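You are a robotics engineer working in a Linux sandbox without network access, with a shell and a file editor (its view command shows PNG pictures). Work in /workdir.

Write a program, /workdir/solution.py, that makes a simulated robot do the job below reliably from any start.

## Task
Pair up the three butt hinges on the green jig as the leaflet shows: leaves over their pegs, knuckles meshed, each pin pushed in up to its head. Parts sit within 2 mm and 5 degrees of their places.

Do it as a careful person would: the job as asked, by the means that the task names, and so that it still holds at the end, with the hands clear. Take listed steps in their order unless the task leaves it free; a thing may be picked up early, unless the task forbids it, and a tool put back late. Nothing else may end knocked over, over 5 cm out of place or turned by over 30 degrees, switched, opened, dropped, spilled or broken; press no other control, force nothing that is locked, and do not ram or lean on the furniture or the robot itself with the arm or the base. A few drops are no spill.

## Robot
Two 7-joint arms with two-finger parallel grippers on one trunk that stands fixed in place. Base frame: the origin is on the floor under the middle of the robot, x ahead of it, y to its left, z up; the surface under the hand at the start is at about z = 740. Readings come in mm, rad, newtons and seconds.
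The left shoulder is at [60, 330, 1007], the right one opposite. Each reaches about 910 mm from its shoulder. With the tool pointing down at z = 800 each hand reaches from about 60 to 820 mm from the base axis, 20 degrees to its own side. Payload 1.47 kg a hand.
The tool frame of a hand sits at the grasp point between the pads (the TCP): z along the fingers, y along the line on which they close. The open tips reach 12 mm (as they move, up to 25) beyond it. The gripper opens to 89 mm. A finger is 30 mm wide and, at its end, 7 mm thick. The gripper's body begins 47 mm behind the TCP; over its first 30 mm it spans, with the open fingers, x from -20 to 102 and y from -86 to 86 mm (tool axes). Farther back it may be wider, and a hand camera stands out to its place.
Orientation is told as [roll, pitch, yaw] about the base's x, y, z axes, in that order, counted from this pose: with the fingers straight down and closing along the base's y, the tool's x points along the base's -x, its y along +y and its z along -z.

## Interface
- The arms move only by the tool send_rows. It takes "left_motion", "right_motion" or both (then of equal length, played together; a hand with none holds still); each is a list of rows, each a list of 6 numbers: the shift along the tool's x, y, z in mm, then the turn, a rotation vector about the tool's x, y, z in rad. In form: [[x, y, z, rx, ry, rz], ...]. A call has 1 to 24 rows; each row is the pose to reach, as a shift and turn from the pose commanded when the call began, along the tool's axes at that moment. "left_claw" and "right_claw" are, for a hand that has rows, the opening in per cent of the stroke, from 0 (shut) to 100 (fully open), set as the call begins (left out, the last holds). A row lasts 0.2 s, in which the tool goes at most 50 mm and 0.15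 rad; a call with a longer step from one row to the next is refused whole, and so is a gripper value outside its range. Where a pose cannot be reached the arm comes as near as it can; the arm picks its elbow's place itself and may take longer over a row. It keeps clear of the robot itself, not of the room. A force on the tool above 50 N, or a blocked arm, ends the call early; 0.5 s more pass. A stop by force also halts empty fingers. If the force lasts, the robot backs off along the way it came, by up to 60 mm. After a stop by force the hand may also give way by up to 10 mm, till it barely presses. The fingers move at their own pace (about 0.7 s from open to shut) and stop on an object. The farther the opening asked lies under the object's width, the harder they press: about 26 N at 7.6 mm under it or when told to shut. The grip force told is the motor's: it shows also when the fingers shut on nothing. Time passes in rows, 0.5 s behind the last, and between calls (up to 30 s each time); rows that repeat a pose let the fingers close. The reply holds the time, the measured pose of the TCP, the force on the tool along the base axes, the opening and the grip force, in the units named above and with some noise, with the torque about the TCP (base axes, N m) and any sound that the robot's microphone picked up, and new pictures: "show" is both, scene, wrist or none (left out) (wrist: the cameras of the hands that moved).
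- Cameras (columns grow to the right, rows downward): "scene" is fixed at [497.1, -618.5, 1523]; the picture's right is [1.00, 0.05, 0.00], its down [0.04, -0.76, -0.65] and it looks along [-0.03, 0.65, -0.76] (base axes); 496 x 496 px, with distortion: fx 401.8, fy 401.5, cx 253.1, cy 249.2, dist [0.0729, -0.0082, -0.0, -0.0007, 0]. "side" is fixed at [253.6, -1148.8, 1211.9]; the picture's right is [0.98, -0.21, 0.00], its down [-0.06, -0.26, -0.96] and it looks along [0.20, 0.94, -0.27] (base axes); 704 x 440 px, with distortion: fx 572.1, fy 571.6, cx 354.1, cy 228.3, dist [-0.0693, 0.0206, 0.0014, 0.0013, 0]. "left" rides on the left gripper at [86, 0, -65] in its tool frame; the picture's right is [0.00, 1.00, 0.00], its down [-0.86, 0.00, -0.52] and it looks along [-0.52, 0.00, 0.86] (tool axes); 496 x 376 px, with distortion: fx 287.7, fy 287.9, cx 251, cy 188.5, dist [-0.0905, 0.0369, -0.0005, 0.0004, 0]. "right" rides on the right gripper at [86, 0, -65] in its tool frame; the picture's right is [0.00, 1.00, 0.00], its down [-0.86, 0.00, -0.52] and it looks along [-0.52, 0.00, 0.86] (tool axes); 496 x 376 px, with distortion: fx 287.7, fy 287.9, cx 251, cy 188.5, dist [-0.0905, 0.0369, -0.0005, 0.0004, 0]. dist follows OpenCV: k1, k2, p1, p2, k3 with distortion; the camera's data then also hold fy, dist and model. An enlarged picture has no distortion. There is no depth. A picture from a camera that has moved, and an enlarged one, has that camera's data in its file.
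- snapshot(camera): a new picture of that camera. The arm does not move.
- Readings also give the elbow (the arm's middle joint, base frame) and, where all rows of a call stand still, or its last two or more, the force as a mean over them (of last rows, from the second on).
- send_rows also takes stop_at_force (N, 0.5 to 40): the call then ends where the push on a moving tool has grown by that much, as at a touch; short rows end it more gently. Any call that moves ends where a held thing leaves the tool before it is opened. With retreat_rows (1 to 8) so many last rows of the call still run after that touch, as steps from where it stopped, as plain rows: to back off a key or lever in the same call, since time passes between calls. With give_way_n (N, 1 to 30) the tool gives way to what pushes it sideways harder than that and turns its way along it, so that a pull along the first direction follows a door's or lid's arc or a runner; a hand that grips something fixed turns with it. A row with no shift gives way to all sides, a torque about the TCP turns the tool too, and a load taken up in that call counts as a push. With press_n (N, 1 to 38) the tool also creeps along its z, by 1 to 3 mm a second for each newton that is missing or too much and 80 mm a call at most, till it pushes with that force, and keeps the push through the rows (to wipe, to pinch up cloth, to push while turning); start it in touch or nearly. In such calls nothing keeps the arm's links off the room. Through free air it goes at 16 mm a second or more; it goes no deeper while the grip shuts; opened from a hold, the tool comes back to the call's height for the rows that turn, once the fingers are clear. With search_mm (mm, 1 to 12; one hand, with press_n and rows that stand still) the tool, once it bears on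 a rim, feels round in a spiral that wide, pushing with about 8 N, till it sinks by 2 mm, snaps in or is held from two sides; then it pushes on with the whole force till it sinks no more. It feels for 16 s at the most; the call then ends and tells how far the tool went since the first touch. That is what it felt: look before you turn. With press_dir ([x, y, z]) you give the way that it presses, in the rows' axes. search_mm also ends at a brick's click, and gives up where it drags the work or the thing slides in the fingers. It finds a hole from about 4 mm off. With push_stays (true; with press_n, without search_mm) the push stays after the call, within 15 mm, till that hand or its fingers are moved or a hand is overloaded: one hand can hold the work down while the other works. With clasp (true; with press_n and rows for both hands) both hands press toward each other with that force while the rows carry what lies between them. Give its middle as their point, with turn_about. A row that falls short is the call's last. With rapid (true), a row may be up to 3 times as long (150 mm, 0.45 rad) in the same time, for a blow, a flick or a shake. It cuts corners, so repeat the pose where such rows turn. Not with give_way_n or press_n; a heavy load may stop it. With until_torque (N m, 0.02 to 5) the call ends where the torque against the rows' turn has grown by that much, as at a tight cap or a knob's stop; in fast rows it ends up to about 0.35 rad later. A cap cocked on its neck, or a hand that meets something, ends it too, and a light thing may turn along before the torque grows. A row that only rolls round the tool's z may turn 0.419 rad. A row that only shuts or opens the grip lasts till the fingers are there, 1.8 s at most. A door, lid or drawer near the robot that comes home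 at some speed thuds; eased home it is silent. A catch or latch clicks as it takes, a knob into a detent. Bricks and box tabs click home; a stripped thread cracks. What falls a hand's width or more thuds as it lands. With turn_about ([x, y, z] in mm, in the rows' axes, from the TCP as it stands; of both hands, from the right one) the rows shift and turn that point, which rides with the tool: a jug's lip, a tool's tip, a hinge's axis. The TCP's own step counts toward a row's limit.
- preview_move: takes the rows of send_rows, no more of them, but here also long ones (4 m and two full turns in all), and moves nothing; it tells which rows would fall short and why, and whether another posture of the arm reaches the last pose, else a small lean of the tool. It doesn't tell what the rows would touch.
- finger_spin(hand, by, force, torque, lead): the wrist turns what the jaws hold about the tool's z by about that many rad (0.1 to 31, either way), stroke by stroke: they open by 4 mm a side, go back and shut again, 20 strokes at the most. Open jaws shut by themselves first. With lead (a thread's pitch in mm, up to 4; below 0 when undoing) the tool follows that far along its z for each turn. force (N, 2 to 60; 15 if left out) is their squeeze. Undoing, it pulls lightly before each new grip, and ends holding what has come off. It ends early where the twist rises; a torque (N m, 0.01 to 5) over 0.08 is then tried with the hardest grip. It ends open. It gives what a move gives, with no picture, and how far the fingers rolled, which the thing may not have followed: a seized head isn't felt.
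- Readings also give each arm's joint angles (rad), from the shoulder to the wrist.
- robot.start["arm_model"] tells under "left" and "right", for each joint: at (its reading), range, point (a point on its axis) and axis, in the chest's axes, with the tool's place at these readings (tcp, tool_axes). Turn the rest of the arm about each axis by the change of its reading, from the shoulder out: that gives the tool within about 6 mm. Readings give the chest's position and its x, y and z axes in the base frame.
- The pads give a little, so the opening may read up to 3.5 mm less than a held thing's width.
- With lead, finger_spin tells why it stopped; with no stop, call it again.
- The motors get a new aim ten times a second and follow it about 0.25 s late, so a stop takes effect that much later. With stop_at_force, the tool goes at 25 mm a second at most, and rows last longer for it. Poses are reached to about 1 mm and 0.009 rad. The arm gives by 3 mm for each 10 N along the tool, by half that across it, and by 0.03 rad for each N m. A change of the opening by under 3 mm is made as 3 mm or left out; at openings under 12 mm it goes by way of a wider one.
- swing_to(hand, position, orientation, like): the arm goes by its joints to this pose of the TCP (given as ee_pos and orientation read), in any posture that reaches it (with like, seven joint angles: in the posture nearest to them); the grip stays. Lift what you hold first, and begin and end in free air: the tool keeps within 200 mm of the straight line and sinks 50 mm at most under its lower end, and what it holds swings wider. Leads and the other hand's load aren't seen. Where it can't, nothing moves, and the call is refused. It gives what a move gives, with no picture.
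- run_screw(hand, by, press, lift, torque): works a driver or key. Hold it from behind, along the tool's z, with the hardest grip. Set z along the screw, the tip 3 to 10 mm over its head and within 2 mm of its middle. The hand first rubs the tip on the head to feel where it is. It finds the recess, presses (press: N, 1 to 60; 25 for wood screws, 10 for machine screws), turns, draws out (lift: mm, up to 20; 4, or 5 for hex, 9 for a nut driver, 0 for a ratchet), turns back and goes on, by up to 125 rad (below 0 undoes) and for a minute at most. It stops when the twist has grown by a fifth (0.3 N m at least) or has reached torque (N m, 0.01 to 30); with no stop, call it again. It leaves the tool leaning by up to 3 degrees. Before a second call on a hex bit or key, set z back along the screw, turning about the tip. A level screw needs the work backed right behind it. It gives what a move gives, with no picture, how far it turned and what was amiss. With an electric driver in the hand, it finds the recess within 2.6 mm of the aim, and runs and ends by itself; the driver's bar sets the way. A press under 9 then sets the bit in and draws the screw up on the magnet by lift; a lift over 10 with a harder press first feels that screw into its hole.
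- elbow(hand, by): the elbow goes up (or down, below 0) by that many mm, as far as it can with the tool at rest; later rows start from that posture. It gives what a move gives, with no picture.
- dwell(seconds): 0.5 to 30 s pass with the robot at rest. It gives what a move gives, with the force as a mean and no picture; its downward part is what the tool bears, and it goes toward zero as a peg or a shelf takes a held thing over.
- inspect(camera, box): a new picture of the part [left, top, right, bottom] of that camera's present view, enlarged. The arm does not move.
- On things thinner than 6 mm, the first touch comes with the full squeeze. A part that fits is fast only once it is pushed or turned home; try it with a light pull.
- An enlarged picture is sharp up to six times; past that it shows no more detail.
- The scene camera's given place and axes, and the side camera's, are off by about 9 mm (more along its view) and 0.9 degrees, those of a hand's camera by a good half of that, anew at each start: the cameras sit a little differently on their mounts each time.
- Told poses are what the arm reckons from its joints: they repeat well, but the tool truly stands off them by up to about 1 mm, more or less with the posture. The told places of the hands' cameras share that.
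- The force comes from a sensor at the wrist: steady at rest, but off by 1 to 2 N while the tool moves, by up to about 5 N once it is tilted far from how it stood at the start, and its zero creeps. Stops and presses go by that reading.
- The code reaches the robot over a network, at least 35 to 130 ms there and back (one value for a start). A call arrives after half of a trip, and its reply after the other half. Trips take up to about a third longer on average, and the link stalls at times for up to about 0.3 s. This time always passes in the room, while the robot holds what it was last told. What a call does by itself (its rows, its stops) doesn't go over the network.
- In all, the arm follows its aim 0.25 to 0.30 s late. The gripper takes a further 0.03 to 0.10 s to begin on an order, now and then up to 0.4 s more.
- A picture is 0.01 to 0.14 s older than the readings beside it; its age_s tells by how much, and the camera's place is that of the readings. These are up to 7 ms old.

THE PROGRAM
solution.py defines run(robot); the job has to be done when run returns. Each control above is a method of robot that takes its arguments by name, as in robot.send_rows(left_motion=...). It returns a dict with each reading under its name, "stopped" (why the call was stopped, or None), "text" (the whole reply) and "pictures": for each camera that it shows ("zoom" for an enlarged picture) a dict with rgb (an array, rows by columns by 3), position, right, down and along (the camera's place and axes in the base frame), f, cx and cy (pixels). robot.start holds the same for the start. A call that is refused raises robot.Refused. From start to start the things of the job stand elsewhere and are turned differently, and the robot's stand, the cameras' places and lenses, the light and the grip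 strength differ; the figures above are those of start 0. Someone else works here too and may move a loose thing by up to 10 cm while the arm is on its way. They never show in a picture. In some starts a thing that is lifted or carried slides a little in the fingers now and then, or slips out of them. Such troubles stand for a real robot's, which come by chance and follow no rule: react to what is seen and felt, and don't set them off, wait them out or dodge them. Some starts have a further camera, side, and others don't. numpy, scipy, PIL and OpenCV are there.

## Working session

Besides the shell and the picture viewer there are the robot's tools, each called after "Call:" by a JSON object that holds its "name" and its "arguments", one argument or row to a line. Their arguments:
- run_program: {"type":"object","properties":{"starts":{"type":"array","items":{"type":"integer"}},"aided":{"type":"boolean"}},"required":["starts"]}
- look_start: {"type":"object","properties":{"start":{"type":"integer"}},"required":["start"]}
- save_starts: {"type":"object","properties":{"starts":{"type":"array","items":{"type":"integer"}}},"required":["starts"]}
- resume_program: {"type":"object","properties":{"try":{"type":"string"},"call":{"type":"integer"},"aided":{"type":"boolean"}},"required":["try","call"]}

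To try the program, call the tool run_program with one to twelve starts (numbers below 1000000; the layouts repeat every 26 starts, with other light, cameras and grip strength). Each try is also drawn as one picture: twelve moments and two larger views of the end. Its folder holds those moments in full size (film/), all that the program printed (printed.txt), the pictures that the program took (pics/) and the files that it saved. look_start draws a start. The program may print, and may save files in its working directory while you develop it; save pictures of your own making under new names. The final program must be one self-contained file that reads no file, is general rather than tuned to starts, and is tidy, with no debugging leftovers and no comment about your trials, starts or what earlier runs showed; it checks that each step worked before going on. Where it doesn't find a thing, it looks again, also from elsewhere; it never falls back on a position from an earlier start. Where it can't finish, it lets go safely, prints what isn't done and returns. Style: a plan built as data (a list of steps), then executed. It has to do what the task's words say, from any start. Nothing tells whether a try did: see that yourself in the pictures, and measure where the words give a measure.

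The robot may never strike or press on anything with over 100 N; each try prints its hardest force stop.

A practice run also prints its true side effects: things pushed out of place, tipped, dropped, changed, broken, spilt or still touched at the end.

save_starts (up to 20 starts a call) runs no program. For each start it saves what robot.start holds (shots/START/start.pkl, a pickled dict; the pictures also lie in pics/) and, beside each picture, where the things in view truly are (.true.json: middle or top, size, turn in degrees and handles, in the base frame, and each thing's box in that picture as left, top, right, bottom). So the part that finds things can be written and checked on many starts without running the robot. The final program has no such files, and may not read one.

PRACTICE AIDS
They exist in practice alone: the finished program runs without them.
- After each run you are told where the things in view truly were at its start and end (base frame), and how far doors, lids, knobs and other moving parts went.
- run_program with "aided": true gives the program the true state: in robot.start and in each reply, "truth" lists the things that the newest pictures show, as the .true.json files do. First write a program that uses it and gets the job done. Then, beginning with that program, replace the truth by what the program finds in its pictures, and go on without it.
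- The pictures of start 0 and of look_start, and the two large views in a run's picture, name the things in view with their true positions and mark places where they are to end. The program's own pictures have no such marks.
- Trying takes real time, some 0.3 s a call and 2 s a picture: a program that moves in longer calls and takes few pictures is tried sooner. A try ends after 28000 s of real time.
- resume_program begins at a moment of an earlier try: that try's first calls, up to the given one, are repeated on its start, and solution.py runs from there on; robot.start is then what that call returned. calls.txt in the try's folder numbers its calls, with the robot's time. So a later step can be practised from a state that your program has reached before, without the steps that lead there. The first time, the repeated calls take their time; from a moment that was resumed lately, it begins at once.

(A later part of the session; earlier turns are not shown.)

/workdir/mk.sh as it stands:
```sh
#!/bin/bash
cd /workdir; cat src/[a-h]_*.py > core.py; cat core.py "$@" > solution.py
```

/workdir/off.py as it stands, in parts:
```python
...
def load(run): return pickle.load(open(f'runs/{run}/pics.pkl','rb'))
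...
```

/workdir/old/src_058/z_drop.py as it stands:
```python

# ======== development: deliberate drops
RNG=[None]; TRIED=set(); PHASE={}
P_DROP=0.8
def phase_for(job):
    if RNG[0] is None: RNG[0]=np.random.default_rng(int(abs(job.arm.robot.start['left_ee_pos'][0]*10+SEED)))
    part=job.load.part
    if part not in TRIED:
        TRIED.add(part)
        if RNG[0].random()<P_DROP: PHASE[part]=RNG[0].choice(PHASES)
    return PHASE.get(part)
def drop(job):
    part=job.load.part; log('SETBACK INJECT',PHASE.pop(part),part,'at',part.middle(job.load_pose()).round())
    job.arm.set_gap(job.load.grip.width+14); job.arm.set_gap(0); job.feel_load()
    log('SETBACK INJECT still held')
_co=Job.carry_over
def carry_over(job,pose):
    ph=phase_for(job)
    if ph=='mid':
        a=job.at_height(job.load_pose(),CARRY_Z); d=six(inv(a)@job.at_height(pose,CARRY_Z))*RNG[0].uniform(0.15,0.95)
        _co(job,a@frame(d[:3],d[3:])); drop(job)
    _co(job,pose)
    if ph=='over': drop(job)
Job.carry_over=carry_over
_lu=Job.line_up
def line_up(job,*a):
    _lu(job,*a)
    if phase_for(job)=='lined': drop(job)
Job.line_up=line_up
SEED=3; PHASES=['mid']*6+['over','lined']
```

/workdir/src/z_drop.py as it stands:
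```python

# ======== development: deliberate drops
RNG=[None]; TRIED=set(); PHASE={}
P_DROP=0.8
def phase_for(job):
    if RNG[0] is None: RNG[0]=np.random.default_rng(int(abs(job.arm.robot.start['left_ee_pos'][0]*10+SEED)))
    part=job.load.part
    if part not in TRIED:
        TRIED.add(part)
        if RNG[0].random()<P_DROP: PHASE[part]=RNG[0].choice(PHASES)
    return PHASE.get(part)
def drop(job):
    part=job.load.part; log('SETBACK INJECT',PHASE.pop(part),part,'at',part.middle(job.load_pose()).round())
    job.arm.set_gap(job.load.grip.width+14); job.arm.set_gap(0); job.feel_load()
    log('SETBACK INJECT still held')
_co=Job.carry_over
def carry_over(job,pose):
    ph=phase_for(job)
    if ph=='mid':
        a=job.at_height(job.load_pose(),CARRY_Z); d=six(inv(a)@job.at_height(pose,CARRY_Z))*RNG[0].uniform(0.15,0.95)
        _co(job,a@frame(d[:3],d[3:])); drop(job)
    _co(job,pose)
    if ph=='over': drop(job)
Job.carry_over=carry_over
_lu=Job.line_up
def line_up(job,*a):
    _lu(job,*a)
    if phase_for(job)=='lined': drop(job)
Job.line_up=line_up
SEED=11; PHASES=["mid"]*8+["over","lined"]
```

```bash
cd /workdir && rm -rf old/src_066 && cp -r src old/src_066 && sed -i 's/^SEED=11;/SEED=27;/' src/z_drop.py && ./mk.sh src/z_dev.py src/z_drop.py && python3 -m py_compile solution.py
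```

```text
(no output)
```

Call:
{"name": "run_program", "arguments": {
  "starts": [14,16,18,20,22,24,25,3],
  "aided": true
}}

```text
start 14: the program ran to its end; ended at 532 s after 298 calls; force stops 0; side effects: none; picture: runs/067_start14/film.png
truly, at the start (base frame, mm): steel three-knuckle leaf middle [686.0, 352.0, 768.0], turned 113.0 degrees; steel two-knuckle leaf middle [530.0, -68.0, 768.0], turned -58.0 degrees; steel button-head pin middle [713.0, -157.0, 765.0], turned -80.0 degrees; brass three-knuckle leaf middle [630.0, 485.0, 768.0], turned 113.0 degrees; brass two-knuckle leaf middle [568.0, -129.0, 768.0], turned -58.0 degrees; brass button-head pin middle [715.0, -207.0, 765.0], turned -80.0 degrees; black three-knuckle leaf middle [658.0, 419.0, 768.0], turned 113.0 degrees; black two-knuckle leaf middle [492.0, -7.0, 768.0], turned -58.0 degrees; black button-head pin middle [718.0, -258.0, 765.0], turned -80.0 degrees; pin cradle middle [713.0, -207.0, 752.0], turned -80.0 degrees; parts board middle [530.0, -68.0, 751.0], turned -58.0 degrees; grooved roller middle [529.0, -450.0, 748.0], turned -90.0 degrees; grooved roller middle [599.0, -495.0, 748.0], turned -90.0 degrees; black slide block middle [689.0, -505.0, 754.0], turned -90.0 degrees; grooved roller middle [514.0, -525.0, 748.0], turned -90.0 degrees; grooved roller middle [604.0, -575.0, 748.0], turned -90.0 degrees
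truly, at the end (base frame, mm): steel three-knuckle leaf middle [664.0, 204.0, 780.0], turned 90.0 degrees; steel two-knuckle leaf middle [664.0, 172.0, 780.0], turned -90.0 degrees; steel button-head pin middle [668.0, -68.0, 745.0], turned -89.0 degrees; brass three-knuckle leaf middle [630.0, 485.0, 768.0], turned 113.0 degrees; brass two-knuckle leaf middle [568.0, -129.0, 768.0], turned -58.0 degrees; brass button-head pin middle [715.0, -208.0, 765.0], turned -80.0 degrees; black three-knuckle leaf middle [658.0, 419.0, 768.0], turned 113.0 degrees; black two-knuckle leaf middle [492.0, -7.0, 768.0], turned -58.0 degrees; black button-head pin middle [718.0, -258.0, 765.0], turned -80.0 degrees; parts board middle [530.0, -68.0, 751.0], turned -58.0 degrees; grooved roller middle [529.0, -450.0, 748.0], turned -90.0 degrees; parts board middle [658.0, 419.0, 751.0], turned -67.0 degrees; grooved roller middle [514.0, -525.0, 748.0], turned -90.0 degrees; grooved roller middle [599.0, -495.0, 748.0], turned -90.0 degrees; pin cradle middle [713.0, -207.0, 752.0], turned -80.0 degrees
Could not lay the steel three-knuckle leaf over its pegs: it slipped out of the fingers.
Could not lay the steel three-knuckle leaf over its pegs: it slipped out of the fingers.
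Could not lay the steel two-knuckle leaf over its pegs: it slipped out of the fingers.
Could not push the steel pin in up to its head: it slipped out of the fingers.
Could not push the steel pin in up to its head: there is no room to grip it.
Could not push the steel pin in up to its head: there is no room to grip it.
Could not push the steel pin in up to its head: there is no room to grip it.
Could not push the steel pin in up to its head: there is no room to grip it.
Could not push the steel pin in up to its head: there is no room to grip it.
Could not push the steel pin in up to its head: there is no room to grip it.
Could not push the steel pin in up to its head: there is no room to grip it.
Not done: push the steel pin in up to its head; lay the brass three-knuckle leaf over its pegs; lay the brass two-knuckle leaf over its pegs; push the brass pin in up to its head; lay the black three-knuckle leaf over its pegs; lay the black two-knuckle leaf over its pegs; push the black pin in up to its head; inspect the steel hinge; inspect the brass hinge

start 16: the program ran to its end; ended at 1317 s after 757 calls; force stops 0; side effects: none; picture: runs/067_start16/film.png
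truly, at the start (base frame, mm): steel three-knuckle leaf middle [494.0, 239.0, 768.0], turned 94.0 degrees; steel two-knuckle leaf middle [503.0, -38.0, 768.0], turned -98.0 degrees; steel button-head pin middle [648.0, -56.0, 765.0], turned -92.0 degrees; brass three-knuckle leaf middle [483.0, 383.0, 768.0], turned 94.0 degrees; brass two-knuckle leaf middle [493.0, -109.0, 768.0], turned -98.0 degrees; brass button-head pin middle [640.0, -106.0, 765.0], turned -92.0 degrees; black three-knuckle leaf middle [488.0, 311.0, 768.0], turned 94.0 degrees; black two-knuckle leaf middle [512.0, 33.0, 768.0], turned -98.0 degrees; black button-head pin middle [632.0, -155.0, 765.0], turned -92.0 degrees; parts board middle [503.0, -38.0, 751.0], turned -98.0 degrees; parts board middle [488.0, 311.0, 751.0], turned -86.0 degrees; pin cradle middle [638.0, -105.0, 752.0], turned -92.0 degrees
truly, at the end (base frame, mm): steel three-knuckle leaf middle [664.0, 254.0, 780.0], turned 90.0 degrees; steel two-knuckle leaf middle [664.0, 222.0, 780.0], turned -90.0 degrees; steel button-head pin middle [657.0, 238.0, 780.0], turned -90.0 degrees; brass three-knuckle leaf middle [658.0, 154.0, 780.0], turned 90.0 degrees; brass two-knuckle leaf middle [658.0, 125.0, 780.0], turned -90.0 degrees; brass button-head pin middle [652.0, 140.0, 780.0], turned -90.0 degrees; black three-knuckle leaf middle [652.0, 55.0, 780.0], turned 90.0 degrees; black two-knuckle leaf middle [652.0, 29.0, 780.0], turned -90.0 degrees; black button-head pin middle [646.0, 42.0, 780.0], turned -90.0 degrees; parts board middle [488.0, 311.0, 751.0], turned -86.0 degrees; parts board middle [503.0, -38.0, 751.0], turned -98.0 degrees; grooved roller middle [529.0, -400.0, 748.0], turned -90.0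 degrees; pin cradle middle [638.0, -105.0, 752.0], turned -92.0 degrees; grooved roller middle [514.0, -475.0, 748.0], turned -90.0 degrees; grooved roller middle [599.0, -445.0, 748.0], turned -90.0 degrees
Could not lay the steel three-knuckle leaf over its pegs: it slipped out of the fingers.
Could not lay the steel two-knuckle leaf over its pegs: it slipped out of the fingers.
Could not push the steel pin in up to its head: it slipped out of the fingers.
Could not push the brass pin in up to its head: it slipped out of the fingers.
Could not lay the black three-knuckle leaf over its pegs: it slipped out of the fingers.
Could not lay the black two-knuckle leaf over its pegs: it slipped out of the fingers.
Could not push the black pin in up to its head: it slipped out of the fingers.
All three hinges are paired up.

start 18: the program ran to its end; ended at 935 s after 612 calls; force stops 0; side effects: none; picture: runs/067_start18/film.png
truly, at the start (base frame, mm): steel three-knuckle leaf middle [498.0, 197.0, 768.0], turned 104.0 degrees; steel two-knuckle leaf middle [523.0, -141.0, 768.0], turned -73.0 degrees; steel button-head pin middle [667.0, -164.0, 765.0], turned -80.0 degrees; brass three-knuckle leaf middle [464.0, 337.0, 768.0], turned 104.0 degrees; brass two-knuckle leaf middle [544.0, -210.0, 768.0], turned -73.0 degrees; brass button-head pin middle [669.0, -215.0, 765.0], turned -80.0 degrees; black three-knuckle leaf middle [481.0, 267.0, 768.0], turned 104.0 degrees; black two-knuckle leaf middle [502.0, -72.0, 768.0], turned -73.0 degrees; black button-head pin middle [672.0, -265.0, 765.0], turned -80.0 degrees; parts board middle [481.0, 267.0, 751.0], turned -76.0 degrees; parts board middle [523.0, -141.0, 751.0], turned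 -73.0 degrees; pin cradle middle [667.0, -215.0, 752.0], turned -80.0 degrees; grooved roller middle [529.0, -450.0, 748.0], turned -90.0 degrees
truly, at the end (base frame, mm): steel three-knuckle leaf middle [664.0, 204.0, 780.0], turned 90.0 degrees; steel two-knuckle leaf middle [664.0, 172.0, 780.0], turned -90.0 degrees; steel button-head pin middle [657.0, 188.0, 780.0], turned -90.0 degrees; brass three-knuckle leaf middle [658.0, 104.0, 780.0], turned 90.0 degrees; brass two-knuckle leaf middle [658.0, 75.0, 780.0], turned -90.0 degrees; brass button-head pin middle [652.0, 90.0, 780.0], turned -90.0 degrees; black three-knuckle leaf middle [652.0, 5.0, 780.0], turned 90.0 degrees; black two-knuckle leaf middle [652.0, -21.0, 780.0], turned -90.0 degrees; black button-head pin middle [645.0, -8.0, 780.0], turned -90.0 degrees; parts board middle [523.0, -141.0, 751.0], turned -73.0 degrees; parts board middle [481.0, 267.0, 751.0], turned -76.0 degrees; grooved roller middle [529.0, -450.0, 748.0], turned -90.0 degrees; pin cradle middle [667.0, -215.0, 752.0], turned -80.0 degrees; grooved roller middle [514.0, -525.0, 748.0], turned -90.0 degrees; grooved roller middle [599.0, -495.0, 748.0], turned -90.0 degrees
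Could not lay the steel three-knuckle leaf over its pegs: it slipped out of the fingers.
Could not push the steel pin in up to its head: it slipped out of the fingers.
Could not push the steel pin in up to its head: it slipped out of the fingers.
Could not lay the brass two-knuckle leaf over its pegs: it slipped out of the fingers.
Could not push the brass pin in up to its head: it slipped out of the fingers.
Could not lay the black three-knuckle leaf over its pegs: it slipped out of the fingers.
Could not lay the black two-knuckle leaf over its pegs: it slipped out of the fingers.
Could not lay the black two-knuckle leaf over its pegs: it slipped out of the fingers.
Could not lay the black two-knuckle leaf over its pegs: the fingers met something.
Could not push the black pin in up to its head: it slipped out of the fingers.
All three hinges are paired up.

start 20: the program ran to its end; ended at 912 s after 617 calls; force stops 0; side effects: none; picture: runs/067_start20/film.png
truly, at the start (base frame, mm): steel three-knuckle leaf middle [589.0, 164.0, 768.0], turned 86.0 degrees; steel two-knuckle leaf middle [602.0, -176.0, 768.0], turned -76.0 degrees; steel button-head pin middle [764.0, -267.0, 765.0], turned -99.0 degrees; brass three-knuckle leaf middle [600.0, 308.0, 768.0], turned 86.0 degrees; brass two-knuckle leaf middle [619.0, -246.0, 768.0], turned -76.0 degrees; brass button-head pin middle [750.0, -315.0, 765.0], turned -99.0 degrees; black three-knuckle leaf middle [595.0, 236.0, 768.0], turned 86.0 degrees; black two-knuckle leaf middle [585.0, -106.0, 768.0], turned -76.0 degrees; black button-head pin middle [736.0, -363.0, 765.0], turned -99.0 degrees; parts board middle [595.0, 236.0, 751.0], turned -94.0 degrees; grooved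 roller middle [614.0, -625.0, 748.0], turned -90.0 degrees; grooved roller middle [619.0, -700.0, 748.0], turned -90.0 degrees; brass wire guide middle [609.0, -785.0, 756.0], turned -90.0 degrees; grooved roller middle [629.0, -550.0, 748.0], turned -90.0 degrees
truly, at the end (base frame, mm): steel three-knuckle leaf middle [764.0, 104.0, 780.0], turned 90.0 degrees; steel two-knuckle leaf middle [764.0, 72.0, 780.0], turned -90.0 degrees; steel button-head pin middle [757.0, 88.0, 780.0], turned -90.0 degrees; brass three-knuckle leaf middle [758.0, 5.0, 780.0], turned 90.0 degrees; brass two-knuckle leaf middle [758.0, -24.0, 780.0], turned -90.0 degrees; brass button-head pin middle [751.0, -10.0, 780.0], turned -90.0 degrees; black three-knuckle leaf middle [752.0, -95.0, 780.0], turned 90.0 degrees; black two-knuckle leaf middle [752.0, -121.0, 780.0], turned -90.0 degrees; black button-head pin middle [745.0, -108.0, 780.0], turned -90.0 degrees; parts board middle [595.0, 236.0, 751.0], turned -94.0 degrees; parts board middle [602.0, -176.0, 751.0], turned -76.0 degrees; grooved roller middle [629.0, -550.0, 748.0], turned -90.0 degrees
Could not lay the steel three-knuckle leaf over its pegs: it slipped out of the fingers.
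Could not lay the steel two-knuckle leaf over its pegs: it slipped out of the fingers.
Could not push the steel pin in up to its head: it slipped out of the fingers.
Could not lay the brass three-knuckle leaf over its pegs: it slipped out of the fingers.
Could not lay the brass two-knuckle leaf over its pegs: it slipped out of the fingers.
Could not push the brass pin in up to its head: it slipped out of the fingers.
Could not lay the black two-knuckle leaf over its pegs: it slipped out of the fingers.
Could not push the black pin in up to its head: it slipped out of the fingers.
All three hinges are paired up.

start 22: the program ran to its end; ended at 995 s after 647 calls; force stops 0; side effects: none; picture: runs/067_start22/film.png
truly, at the start (base frame, mm): steel three-knuckle leaf middle [611.0, 243.0, 768.0], turned 52.0 degrees; steel two-knuckle leaf middle [560.0, -162.0, 768.0], turned -101.0 degrees; steel button-head pin middle [770.0, -214.0, 765.0], turned -103.0 degrees; brass three-knuckle leaf middle [699.0, 357.0, 768.0], turned 52.0 degrees; brass two-knuckle leaf middle [547.0, -233.0, 768.0], turned -101.0 degrees; brass button-head pin middle [753.0, -262.0, 765.0], turned -103.0 degrees; black three-knuckle leaf middle [655.0, 300.0, 768.0], turned 52.0 degrees; black two-knuckle leaf middle [574.0, -92.0, 768.0], turned -101.0 degrees; black button-head pin middle [736.0, -309.0, 765.0], turned -103.0 degrees; parts board middle [655.0, 300.0, 751.0], turned -128.0 degrees; grooved roller middle [614.0, -575.0, 748.0], turned -90.0 degrees; grooved roller middle [619.0, -650.0, 748.0], turned -90.0 degrees; brass wire guide middle [609.0, -735.0, 756.0], turned -90.0 degrees
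truly, at the end (base frame, mm): steel three-knuckle leaf middle [764.0, 154.0, 780.0], turned 90.0 degrees; steel two-knuckle leaf middle [764.0, 122.0, 780.0], turned -90.0 degrees; steel button-head pin middle [757.0, 138.0, 780.0], turned -90.0 degrees; brass three-knuckle leaf middle [758.0, 54.0, 780.0], turned 90.0 degrees; brass two-knuckle leaf middle [758.0, 26.0, 780.0], turned -90.0 degrees; brass button-head pin middle [752.0, 40.0, 780.0], turned -90.0 degrees; black three-knuckle leaf middle [752.0, -45.0, 780.0], turned 90.0 degrees; black two-knuckle leaf middle [752.0, -71.0, 780.0], turned -90.0 degrees; black button-head pin middle [745.0, -58.0, 780.0], turned -90.0 degrees; parts board middle [560.0, -162.0, 751.0], turned -101.0 degrees; parts board middle [655.0, 300.0, 751.0], turned -128.0 degrees; grooved roller middle [629.0, -500.0, 748.0], turned -90.0 degrees
Could not lay the steel three-knuckle leaf over its pegs: it slipped out of the fingers.
Could not lay the steel three-knuckle leaf over its pegs: it slipped out of the fingers.
Could not lay the steel two-knuckle leaf over its pegs: it slipped out of the fingers.
Could not push the steel pin in up to its head: it slipped out of the fingers.
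Could not lay the brass three-knuckle leaf over its pegs: it slipped out of the fingers.
Could not lay the brass two-knuckle leaf over its pegs: it slipped out of the fingers.
Could not push the brass pin in up to its head: it slipped out of the fingers.
Could not push the brass pin in up to its head: it slipped out of the fingers.
Could not lay the black three-knuckle leaf over its pegs: it slipped out of the fingers.
Could not lay the black two-knuckle leaf over its pegs: it slipped out of the fingers.
Could not push the black pin in up to its head: it slipped out of the fingers.
All three hinges are paired up.

start 24: the program ran to its end; ended at 1199 s after 765 calls; force stops 0; side effects: none; picture: runs/067_start24/film.png
truly, at the start (base frame, mm): steel three-knuckle leaf middle [483.0, 351.0, 768.0], turned 79.0 degrees; steel two-knuckle leaf middle [561.0, -148.0, 768.0], turned -92.0 degrees; steel button-head pin middle [697.0, -94.0, 765.0], turned -86.0 degrees; brass three-knuckle leaf middle [510.0, 492.0, 768.0], turned 79.0 degrees; brass two-knuckle leaf middle [558.0, -220.0, 768.0], turned -92.0 degrees; brass button-head pin middle [695.0, -144.0, 765.0], turned -86.0 degrees; black three-knuckle leaf middle [497.0, 422.0, 768.0], turned 79.0 degrees; black two-knuckle leaf middle [563.0, -76.0, 768.0], turned -92.0 degrees; black button-head pin middle [693.0, -195.0, 765.0], turned -86.0 degrees; parts board middle [561.0, -148.0, 751.0], turned -92.0 degrees; pin cradle middle [693.0, -144.0, 752.0], turned -86.0 degrees; parts board middle [497.0, 422.0, 751.0], turned -101.0 degrees; grooved roller middle [529.0, -400.0, 748.0], turned -90.0 degrees
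truly, at the end (base frame, mm): steel three-knuckle leaf middle [664.0, 254.0, 780.0], turned 90.0 degrees; steel two-knuckle leaf middle [664.0, 222.0, 780.0], turned -91.0 degrees; steel button-head pin middle [657.0, 238.0, 780.0], turned -90.0 degrees; brass three-knuckle leaf middle [658.0, 155.0, 780.0], turned 90.0 degrees; brass two-knuckle leaf middle [658.0, 125.0, 780.0], turned -91.0 degrees; brass button-head pin middle [651.0, 140.0, 780.0], turned -90.0 degrees; black three-knuckle leaf middle [652.0, 55.0, 780.0], turned 91.0 degrees; black two-knuckle leaf middle [652.0, 29.0, 780.0], turned -90.0 degrees; black button-head pin middle [646.0, 42.0, 780.0], turned -89.0 degrees; parts board middle [497.0, 422.0, 751.0], turned -101.0 degrees; parts board middle [561.0, -148.0, 751.0], turned -92.0 degrees; grooved roller middle [529.0, -400.0, 748.0], turned -90.0 degrees; grooved roller middle [514.0, -475.0, 748.0], turned -90.0 degrees; pin cradle middle [693.0, -144.0, 752.0], turned -86.0 degrees; grooved roller middle [599.0, -445.0, 748.0], turned -90.0 degrees
Could not lay the steel three-knuckle leaf over its pegs: it slipped out of the fingers.
Could not push the steel pin in up to its head: it slipped out of the fingers.
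Could not lay the brass three-knuckle leaf over its pegs: it slipped out of the fingers.
Could not lay the brass two-knuckle leaf over its pegs: it slipped out of the fingers.
Could not push the brass pin in up to its head: it slipped out of the fingers.
Could not lay the black three-knuckle leaf over its pegs: it slipped out of the fingers.
Could not lay the black two-knuckle leaf over its pegs: it slipped out of the fingers.
Could not push the black pin in up to its head: it slipped out of the fingers.
Could not push the black pin in up to its head: it is not to be seen.
Could not push the black pin in up to its head: it is not to be seen.
Could not push the black pin in up to its head: it is not to be seen.
All three hinges are paired up.

start 25: the program ran to its end; ended at 1330 s after 811 calls; force stops 0; side effects: none; picture: runs/067_start25/film.png
truly, at the start (base frame, mm): steel three-knuckle leaf middle [522.0, 172.0, 768.0], turned 53.0 degrees; steel two-knuckle leaf middle [484.0, -278.0, 768.0], turned -109.0 degrees; steel button-head pin middle [630.0, -247.0, 765.0], turned -88.0 degrees; brass three-knuckle leaf middle [609.0, 287.0, 768.0], turned 53.0 degrees; brass two-knuckle leaf middle [460.0, -346.0, 768.0], turned -109.0 degrees; brass button-head pin middle [626.0, -298.0, 765.0], turned -88.0 degrees; black three-knuckle leaf middle [566.0, 229.0, 768.0], turned 53.0 degrees; black two-knuckle leaf middle [508.0, -210.0, 768.0], turned -109.0 degrees; black button-head pin middle [623.0, -348.0, 765.0], turned -88.0 degrees; parts board middle [566.0, 229.0, 751.0], turned -127.0 degrees; parts board middle [484.0, -278.0, 751.0], turned -109.0 degrees; pin cradle middle [624.0, -297.0, 752.0], turned -88.0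 degrees
truly, at the end (base frame, mm): steel three-knuckle leaf middle [664.0, 104.0, 780.0], turned 90.0 degrees; steel two-knuckle leaf middle [664.0, 72.0, 780.0], turned -90.0 degrees; steel button-head pin middle [658.0, 88.0, 780.0], turned -90.0 degrees; brass three-knuckle leaf middle [658.0, 4.0, 780.0], turned 90.0 degrees; brass two-knuckle leaf middle [658.0, -25.0, 780.0], turned -90.0 degrees; brass button-head pin middle [651.0, -10.0, 780.0], turned -90.0 degrees; black three-knuckle leaf middle [652.0, -95.0, 780.0], turned 91.0 degrees; black two-knuckle leaf middle [652.0, -121.0, 780.0], turned -90.0 degrees; black button-head pin middle [645.0, -108.0, 780.0], turned -89.0 degrees; parts board middle [484.0, -278.0, 751.0], turned -109.0 degrees; parts board middle [565.0, 230.0, 751.0], turned -127.0 degrees; pin cradle middle [624.0, -297.0, 752.0], turned -88.0 degrees; grooved roller middle [529.0, -550.0, 748.0], turned -90.0 degrees; grooved roller middle [514.0, -625.0, 748.0], turned -90.0 degrees; grooved roller middle [599.0, -595.0, 748.0], turned -90.0 degrees
Could not lay the steel three-knuckle leaf over its pegs: it slipped out of the fingers.
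Could not lay the steel two-knuckle leaf over its pegs: it slipped out of the fingers.
Could not lay the steel two-knuckle leaf over its pegs: it slipped out of the fingers.
Could not lay the steel two-knuckle leaf over its pegs: it slipped out of the fingers.
Could not push the steel pin in up to its head: it slipped out of the fingers.
Could not push the steel pin in up to its head: the fingers missed it.
Could not lay the brass three-knuckle leaf over its pegs: it slipped out of the fingers.
Could not lay the brass two-knuckle leaf over its pegs: it slipped out of the fingers.
Could not lay the brass two-knuckle leaf over its pegs: it slipped out of the fingers.
Could not push the brass pin in up to its head: it slipped out of the fingers.
Could not lay the black three-knuckle leaf over its pegs: it slipped out of the fingers.
Could not push the black pin in up to its head: it slipped out of the fingers.
Could not push the black pin in up to its head: it slipped out of the fingers.
Could not push the black pin in up to its head: it slipped out of the fingers.
All three hinges are paired up.

start 3: the program ran to its end; ended at 978 s after 618 calls; force stops 0; side effects: none; picture: runs/067_start3/film.png
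truly, at the start (base frame, mm): steel three-knuckle leaf middle [472.0, 322.0, 768.0], turned 53.0 degrees; steel two-knuckle leaf middle [422.0, -161.0, 768.0], turned -107.0 degrees; steel button-head pin middle [701.0, -157.0, 765.0], turned -84.0 degrees; brass three-knuckle leaf middle [559.0, 437.0, 768.0], turned 53.0 degrees; brass two-knuckle leaf middle [402.0, -230.0, 768.0], turned -107.0 degrees; brass button-head pin middle [701.0, -208.0, 765.0], turned -84.0 degrees; black three-knuckle leaf middle [515.0, 380.0, 768.0], turned 53.0 degrees; black two-knuckle leaf middle [443.0, -92.0, 768.0], turned -107.0 degrees; black button-head pin middle [700.0, -258.0, 765.0], turned -84.0 degrees; brass wire guide middle [509.0, -685.0, 756.0], turned -90.0 degrees; grooved roller middle [519.0, -600.0, 748.0], turned -90.0 degrees; brass wire guide middle [509.0, -780.0, 756.0], turned -90.0 degrees; grooved roller middle [514.0, -525.0, 748.0], turned -90.0 degrees; grooved roller middle [604.0, -575.0, 748.0], turned -90.0 degrees; parts board middle [515.0, 380.0, 751.0], turned -127.0 degrees; grooved roller middle [599.0, -495.0, 748.0], turned -90.0 degrees
truly, at the end (base frame, mm): steel three-knuckle leaf middle [664.0, 204.0, 780.0], turned 90.0 degrees; steel two-knuckle leaf middle [664.0, 172.0, 780.0], turned -90.0 degrees; steel button-head pin middle [657.0, 188.0, 780.0], turned 90.0 degrees; brass three-knuckle leaf middle [658.0, 105.0, 780.0], turned 90.0 degrees; brass two-knuckle leaf middle [658.0, 75.0, 780.0], turned -90.0 degrees; brass button-head pin middle [652.0, 90.0, 780.0], turned -90.0 degrees; black three-knuckle leaf middle [652.0, 5.0, 780.0], turned 91.0 degrees; black two-knuckle leaf middle [652.0, -21.0, 780.0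], turned -90.0 degrees; black button-head pin middle [646.0, -8.0, 780.0], turned -90.0 degrees; parts board middle [422.0, -161.0, 751.0], turned -107.0 degrees; parts board middle [515.0, 380.0, 751.0], turned -127.0 degrees; grooved roller middle [529.0, -450.0, 748.0], turned -90.0 degrees; grooved roller middle [514.0, -525.0, 748.0], turned -90.0 degrees; pin cradle middle [699.0, -208.0, 752.0], turned -84.0 degrees; grooved roller middle [599.0, -495.0, 748.0], turned -90.0 degrees
Could not push the steel pin in up to its head: it slipped out of the fingers.
Could not lay the brass three-knuckle leaf over its pegs: it slipped out of the fingers.
Could not lay the brass three-knuckle leaf over its pegs: it slipped out of the fingers.
Could not lay the black three-knuckle leaf over its pegs: it slipped out of the fingers.
Could not lay the black three-knuckle leaf over its pegs: it slipped out of the fingers.
Could not lay the black two-knuckle leaf over its pegs: it slipped out of the fingers.
Could not push the black pin in up to its head: it slipped out of the fingers.
All three hinges are paired up.
```

```bash
cd /workdir; grep -v "^   f\|gap [0-9.]* F\|CROSS\|JIG\|GRIP.*None" runs/067_start14/dev.txt | tail -7 | cut -c1-200; echo; grep -n "black pin\|black button" runs/067_start24/dev.txt | cut -c1-170 | head -50; python3 - <<'E'
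import cv2,numpy as np,pickle
ims=[]
P=pickle.load(open(f'runs/067_start14/pics.pkl','rb'))
Q=[p for p in P if p['who'] in('examine','confirm')][-4:]
ims.append(np.hstack([Q[i]['pic']['rgb'][...,::-1] for i in (0,2,3)]))
P=pickle.load(open(f'runs/067_start24/pics.pkl','rb'))
Q=[p for p in P if p['who'] in('examine','confirm')][-4:]
ims.append(np.hstack([Q[i]['pic']['rgb'][...,::-1] for i in (0,2,3)]))
cv2.imwrite('v/s62.png',np.vstack(ims))
E
```

```text
SETBACK c282 push the steel pin in up to its head : Setback there is no room to grip it 
== push the steel pin in up to its head call 282 t 484.3
  RECOG c289 steel pin q 0.96 v2 (626 -70 747 h3 p-2 r0) truth-est [-1.3 -0.3 -0.8] yaw -2 tilt 29
  RECOG c296 steel pin q 0.89 v4 (626 -70 747 h3 p-2 r-0) truth-est [-1.2 -0.3 -0.8] yaw -2 tilt 29
SETBACK c296 push the steel pin in up to its head : Setback there is no room to grip it 
END calls 298 t 532.0 cpu 170
FINAL 0.6 0.7 258.7 381.7 224.2 305.1 414.1 162.1 260.7

13:  STOCK black pin True truth-est [ 1.7  0.1 -0. ] yaw -1 tilt 11
560:== push the black pin in up to its head call 560 t 912.4
562:  RECOG c567 black pin q 0.97 v2 (661 -197 766 h4 p0 r-0) truth-est [ 0.6 -0.2 -0.7] yaw 0 tilt 11
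568:SETBACK INJECT mid black pin at [611. -54. 808.]
569:   SLIDE c577 enter_pin black button-head pin [ 32.1  -8.6 -57.4] tilt 11 -> 35 at [644.0, -61.0, 750.0] gap 26.9
573:SETBACK c579 push the black pin in up to its head : Setback it slipped out of the fingers 
574:== push the black pin in up to its head call 579 t 938.3
575:  RECOG c586 black pin q 0.00 v2 False 
576:  RECOG c601 black pin q 0.00 v2 False 
577:SETBACK c620 push the black pin in up to its head : Setback it is not to be seen 
578:== push the black pin in up to its head call 620 t 994.0
579:  RECOG c627 black pin q 0.00 v2 False 
580:  RECOG c636 black pin q 0.00 v2 False 
581:SETBACK c661 push the black pin in up to its head : Setback it is not to be seen 
582:== push the black pin in up to its head call 661 t 1050.4
583:  RECOG c668 black pin q 0.00 v2 False 
584:  RECOG c680 black pin q 0.00 v2 False 
585:SETBACK c702 push the black pin in up to its head : Setback it is not to be seen 
586:== push the black pin in up to its head call 702 t 1105.5
588:  RECOG c709 black pin q 0.97 v2 (614 -60 755 h-1 p-10 r0) truth-est [-0.2 -0.1  0.1] yaw -6 tilt 35
592:  RECOG c716 black pin q 0.96 v4 (614 -60 755 h-1 p-10 r-0) truth-est [-0.2 -0.1  0. ] yaw -6 tilt 35
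622:  SEAT c744 black pin [-10.1 0.1 -0.0|0 -0 -0] truth-est [-10.2  -0.3  -0.7] yaw 0 tilt 34
624:   TRUTH c749 black button-head pin [635.0, 42.0, 780.0] -90.0 -> [643.0, 42.0, 780.0] -90.0 tilt 34
638:  SEAT c755 black pin [0.2 -0.2 0.0|0 0 0] truth-est [ 0.6  0.2 -0.9] yaw 1 tilt 33
```

View /workdir/v/s62.png

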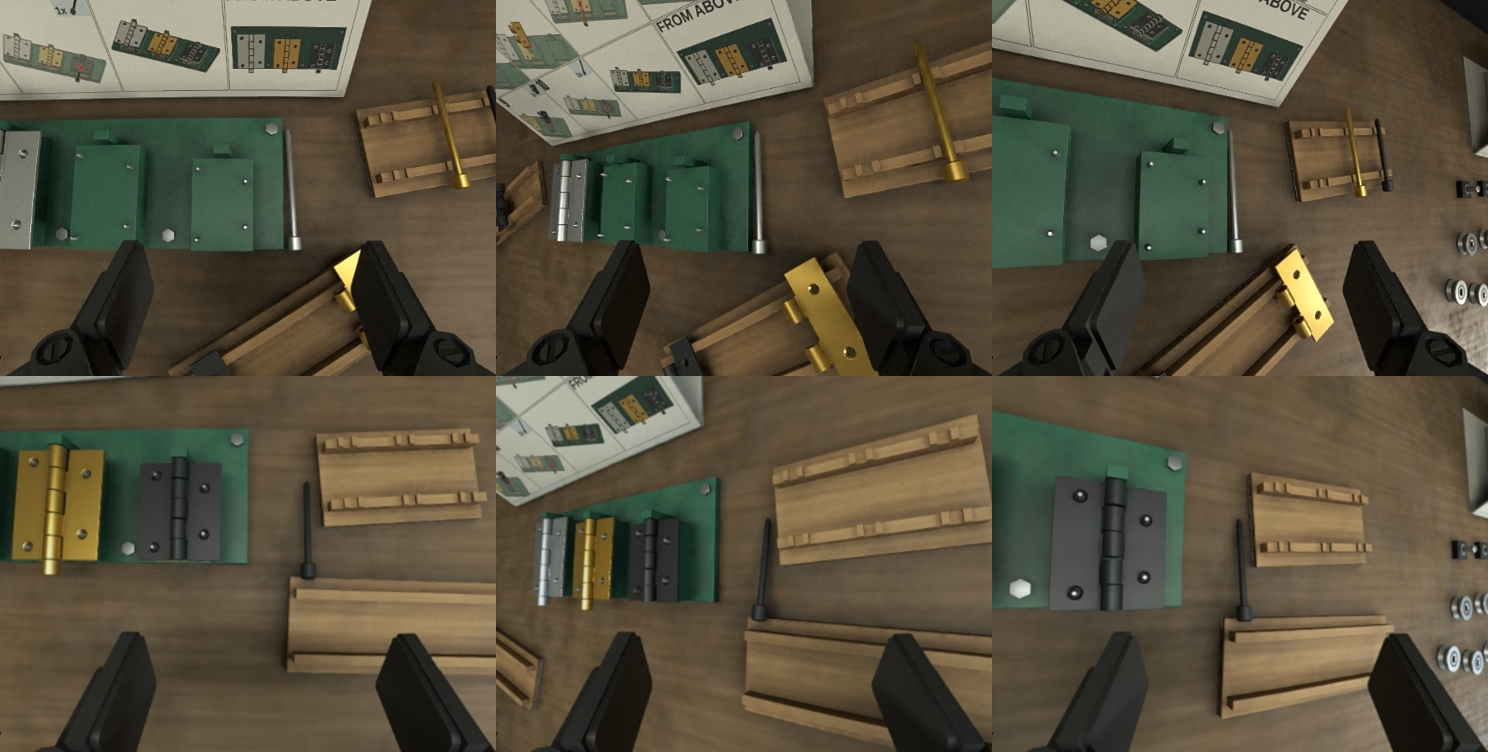

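```bash
cd /workdir; ls; cat mk.sh; wc -l src/*; grep -n "def \|^class " src/e_motion.py src/f_grips.py src/g_job.py src/h_plan.py
```

```text
__pycache__
ba0.py
cal.pkl
core.py
core_fix.py
core_new.py
core_old.py
dbg.py
dev.txt
ds.pkl
ds.py
ds2.py
e1.py
e2.py
ed.py
geo0.pkl
geo1.pkl
geofit.py
gfing.py
gjig.pkl
gjig.py
gleaf.py
gpin.py
he0.npy
helper.pkl
jl.py
lay.py
lib0.py
mk.sh
mont.py
off.py
old
pics
res.py
runs
shots
sim1.py
sim2.py
sim3.py
sim4.py
sim5.py
sim6.py
sim7.py
sim8.py
sim9.py
sm.sh
solution.py
src
start0
sv.sh
t1.py
t10.py
t11.py
t12.py
t13.py
t14.py
t15.py
t16.pkl
t16.py
t17.py
t18.py
t19.py
t2.py
t20.py
t21.py
t22.py
t23.py
t24.py
t25.log
t25.pkl
t25.py
t26.py
t27.py
t28.py
t29.py
t3.py
t30.py
t31.py
t32.py
t33.py
t34.py
t35.py
t36.py
t37.py
t38.py
t39.py
t39_0.log
t39_1.log
t4.py
t40.py
t41.py
t42.py
t43.py
t44.py
t45.py
t45_core.pkl
t45_core_old.pkl
t45a.log
t45b.log
t46.py
t48.py
t49.py
t5.py
t50.py
t50_0.pkl
t50_1.pkl
t51.py
t52.py
t52_0.pkl
t52_1.pkl
t53.py
t54.py
t54a.log
t54b.log
t55.pkl
t55.py
t56.py
t56a.log
t56b.log
t56c.log
t56d.log
t57.py
t58.py
t58a.log
t58b.log
t59.py
t6.py
t60.py
t61.py
t61_new.log
t61_old.log
t7.py
t8.py
t9.py
tri.py
v
#!/bin/bash
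cd /workdir; cat src/[a-h]_*.py > core.py; cat core.py "$@" > solution.py
   339 src/a_geometry.py
    58 src/b_arm.py
   191 src/c_vision.py
    99 src/d_search.py
    32 src/dev_collect.py
   101 src/e_motion.py
   270 src/f_grips.py
   592 src/g_job.py
    43 src/h_plan.py
    15 src/x1.py
    24 src/x2.py
   128 src/z_dev.py
    30 src/z_drop.py
     5 src/z_far.py
    22 src/z_jam.py
    18 src/z_move.py
     1 src/z_once.py
    11 src/z_resume.py
     2 src/z_state.py
  1981 total
src/e_motion.py:4:class Setback(Exception):
src/e_motion.py:14:class Arm:
src/e_motion.py:17:    def __init__(self, robot, name, side):
src/e_motion.py:27:    def note(self, reply):
src/e_motion.py:35:    def pose(self):
src/e_motion.py:38:    def look(self):
src/e_motion.py:43:    def look_closer(self, backdrop=None):
src/e_motion.py:49:    def send(self, poses, gap=None, force=None):
src/e_motion.py:58:    def move(self, *poses, step=40, settle=2, gap=None, force=None):
src/e_motion.py:68:    def set_gap(self, gap):
src/e_motion.py:71:    def swing(self, pose):
src/e_motion.py:84:    def dip(self, pose, corners):
src/e_motion.py:89:    def range_to(self, spot):
src/e_motion.py:92:    def across(self, y):
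src/e_motion.py:96:    def looking_at(self, spot, distance, lean=None, yaw=0.0):
src/f_grips.py:13:class Grip:
src/f_grips.py:19:def lowest_corner(corners):
src/f_grips.py:23:def leaf_grip(part, lean, roll, spare):
src/f_grips.py:36:def head_grip(lean, depth, spare):
src/f_grips.py:44:def nose_on_head(lean):
src/f_grips.py:52:def fitting_grips(part):
src/f_grips.py:61:def pinch_points(part, up):
src/f_grips.py:73:def pinches(part, lie):
src/f_grips.py:88:def touches(part, lie, way):
src/f_grips.py:101:def hooks(toward_head):
src/f_grips.py:108:def evenness(part, pose):
src/f_grips.py:113:def ways_to_lay(part, grip):
src/f_grips.py:119:def sets_right(part, grip):
src/f_grips.py:124:def drawn_up(pose, height):
src/f_grips.py:130:def in_the_clear(pose):
src/f_grips.py:135:def upright(pose):
src/f_grips.py:142:class Bench:
src/f_grips.py:145:    def __init__(self):
src/f_grips.py:154:    def fixtures(self, jig):
src/f_grips.py:158:    def mates(self, jig, part):
src/f_grips.py:162:    def obstacles(self, jig, part):
src/f_grips.py:174:    def apart(model, pose, things):
src/f_grips.py:181:    def hand_fits(self, pose, grip, obstacles):
src/f_grips.py:188:    def ease(self, arm, pose):
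src/f_grips.py:199:    def choose(self, arm, part, options, lies):
src/f_grips.py:215:    def fitting_grip(self, arm, part):
src/f_grips.py:224:    def righting_grip(self, arm, part):
src/f_grips.py:229:    def any_grip(self, arm, part):
src/f_grips.py:232:    def way_out(self, arm, part):
src/f_grips.py:243:    def release_height(self, part):
src/f_grips.py:247:    def clear_place(self, arm, part, grip):
src/f_grips.py:254:        def is_free(spot):
src/g_job.py:9:class Load:
src/g_job.py:16:class Watch:
src/g_job.py:22:class Job:
src/g_job.py:25:    def __init__(self, robot):
src/g_job.py:34:    def use(self, side):
src/g_job.py:39:    def use_near(self, spot, side):
src/g_job.py:45:    def rise(self, arm):
src/g_job.py:49:    def park(self, arm):
src/g_job.py:53:    def travel(self, pose, gap=STROKE):
src/g_job.py:59:    def viewpoint(self, spot, distance, slant=(0, 0)):
src/g_job.py:64:    def look_at(self, spot, distance, slant=(0, 0)):
src/g_job.py:68:    def look_aslant(self, spot, count):
src/g_job.py:74:    def find_jig(self):
src/g_job.py:89:    def calibrate(self, side):
src/g_job.py:106:    def take_stock(self, side):
src/g_job.py:124:    def screens(self, view):
src/g_job.py:129:    def matches(self, part, views, rest, count, cells):
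src/g_job.py:134:    def ways_to_lie(self, part, views):
src/g_job.py:150:    def likeness(self, part, views, guesses, level=False):
src/g_job.py:163:    def recognise(self, part, views):
src/g_job.py:172:    def confirm(self, part, views, pose):
src/g_job.py:182:    def examine(self, part, guess):
src/g_job.py:199:    def guesses(self, part):
src/g_job.py:209:    def find(self, part):
src/g_job.py:223:    def load_pose(self):
src/g_job.py:226:    def carry(self, *poses, **options):
src/g_job.py:232:    def feel_load(self):
src/g_job.py:240:    def at_height(self, pose, height):
src/g_job.py:244:    def carry_over(self, pose):
src/g_job.py:250:    def carry_low(self, pose):
src/g_job.py:259:    def carry_high(self, pose):
src/g_job.py:268:    def grasp(self, part, grip):
src/g_job.py:292:    def release(self, backward=False):
src/g_job.py:298:    def pick_up(self, part):
src/g_job.py:314:    def push_clear(self, part, start, end):
src/g_job.py:323:    def set_down(self, pose):
src/g_job.py:328:    def put_down(self):
src/g_job.py:335:    def fetch(self, part):
src/g_job.py:352:    def sight_jig(self, view, guess, without=None):
src/g_job.py:359:    def locate_jig(self, view, guess, screens=(), without=None):
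src/g_job.py:373:    def watch(self, helper, spot):
src/g_job.py:379:    def measure_load(self, watch=None):
src/g_job.py:393:        def sight_load(hold):
src/g_job.py:409:    def line_up(self, offset, watch=None):
src/g_job.py:421:    def off_seat(self):
src/g_job.py:424:    def lower_leaf(self, part):
src/g_job.py:435:    def drawn_back(self):
src/g_job.py:439:    def enter_pin(self, part):
src/g_job.py:458:    def push_home(self, part, out):
src/g_job.py:474:    def seat_in(self, view, part):
src/g_job.py:482:    def seat_offset(self, views, part):
src/g_job.py:499:    def check(self, hinge, parts):
src/g_job.py:516:    def lay_leaf(self, part):
src/g_job.py:524:    def in_bore(self, part):
src/g_job.py:534:    def draw_out(self, part, out):
src/g_job.py:545:    def insert_pin(self, part):
src/g_job.py:560:    def inspect(self, hinge):
src/g_job.py:563:    def let_go(self):
src/g_job.py:573:def on_bench(spot, jig):
src/g_job.py:578:def entered(pin, pose):
src/g_job.py:584:def in_place(part, offset):
src/h_plan.py:5:class Step:
src/h_plan.py:13:def hinge_steps(hinge):
src/h_plan.py:28:def run(robot):
src/h_plan.py:31:    def open_steps():
```

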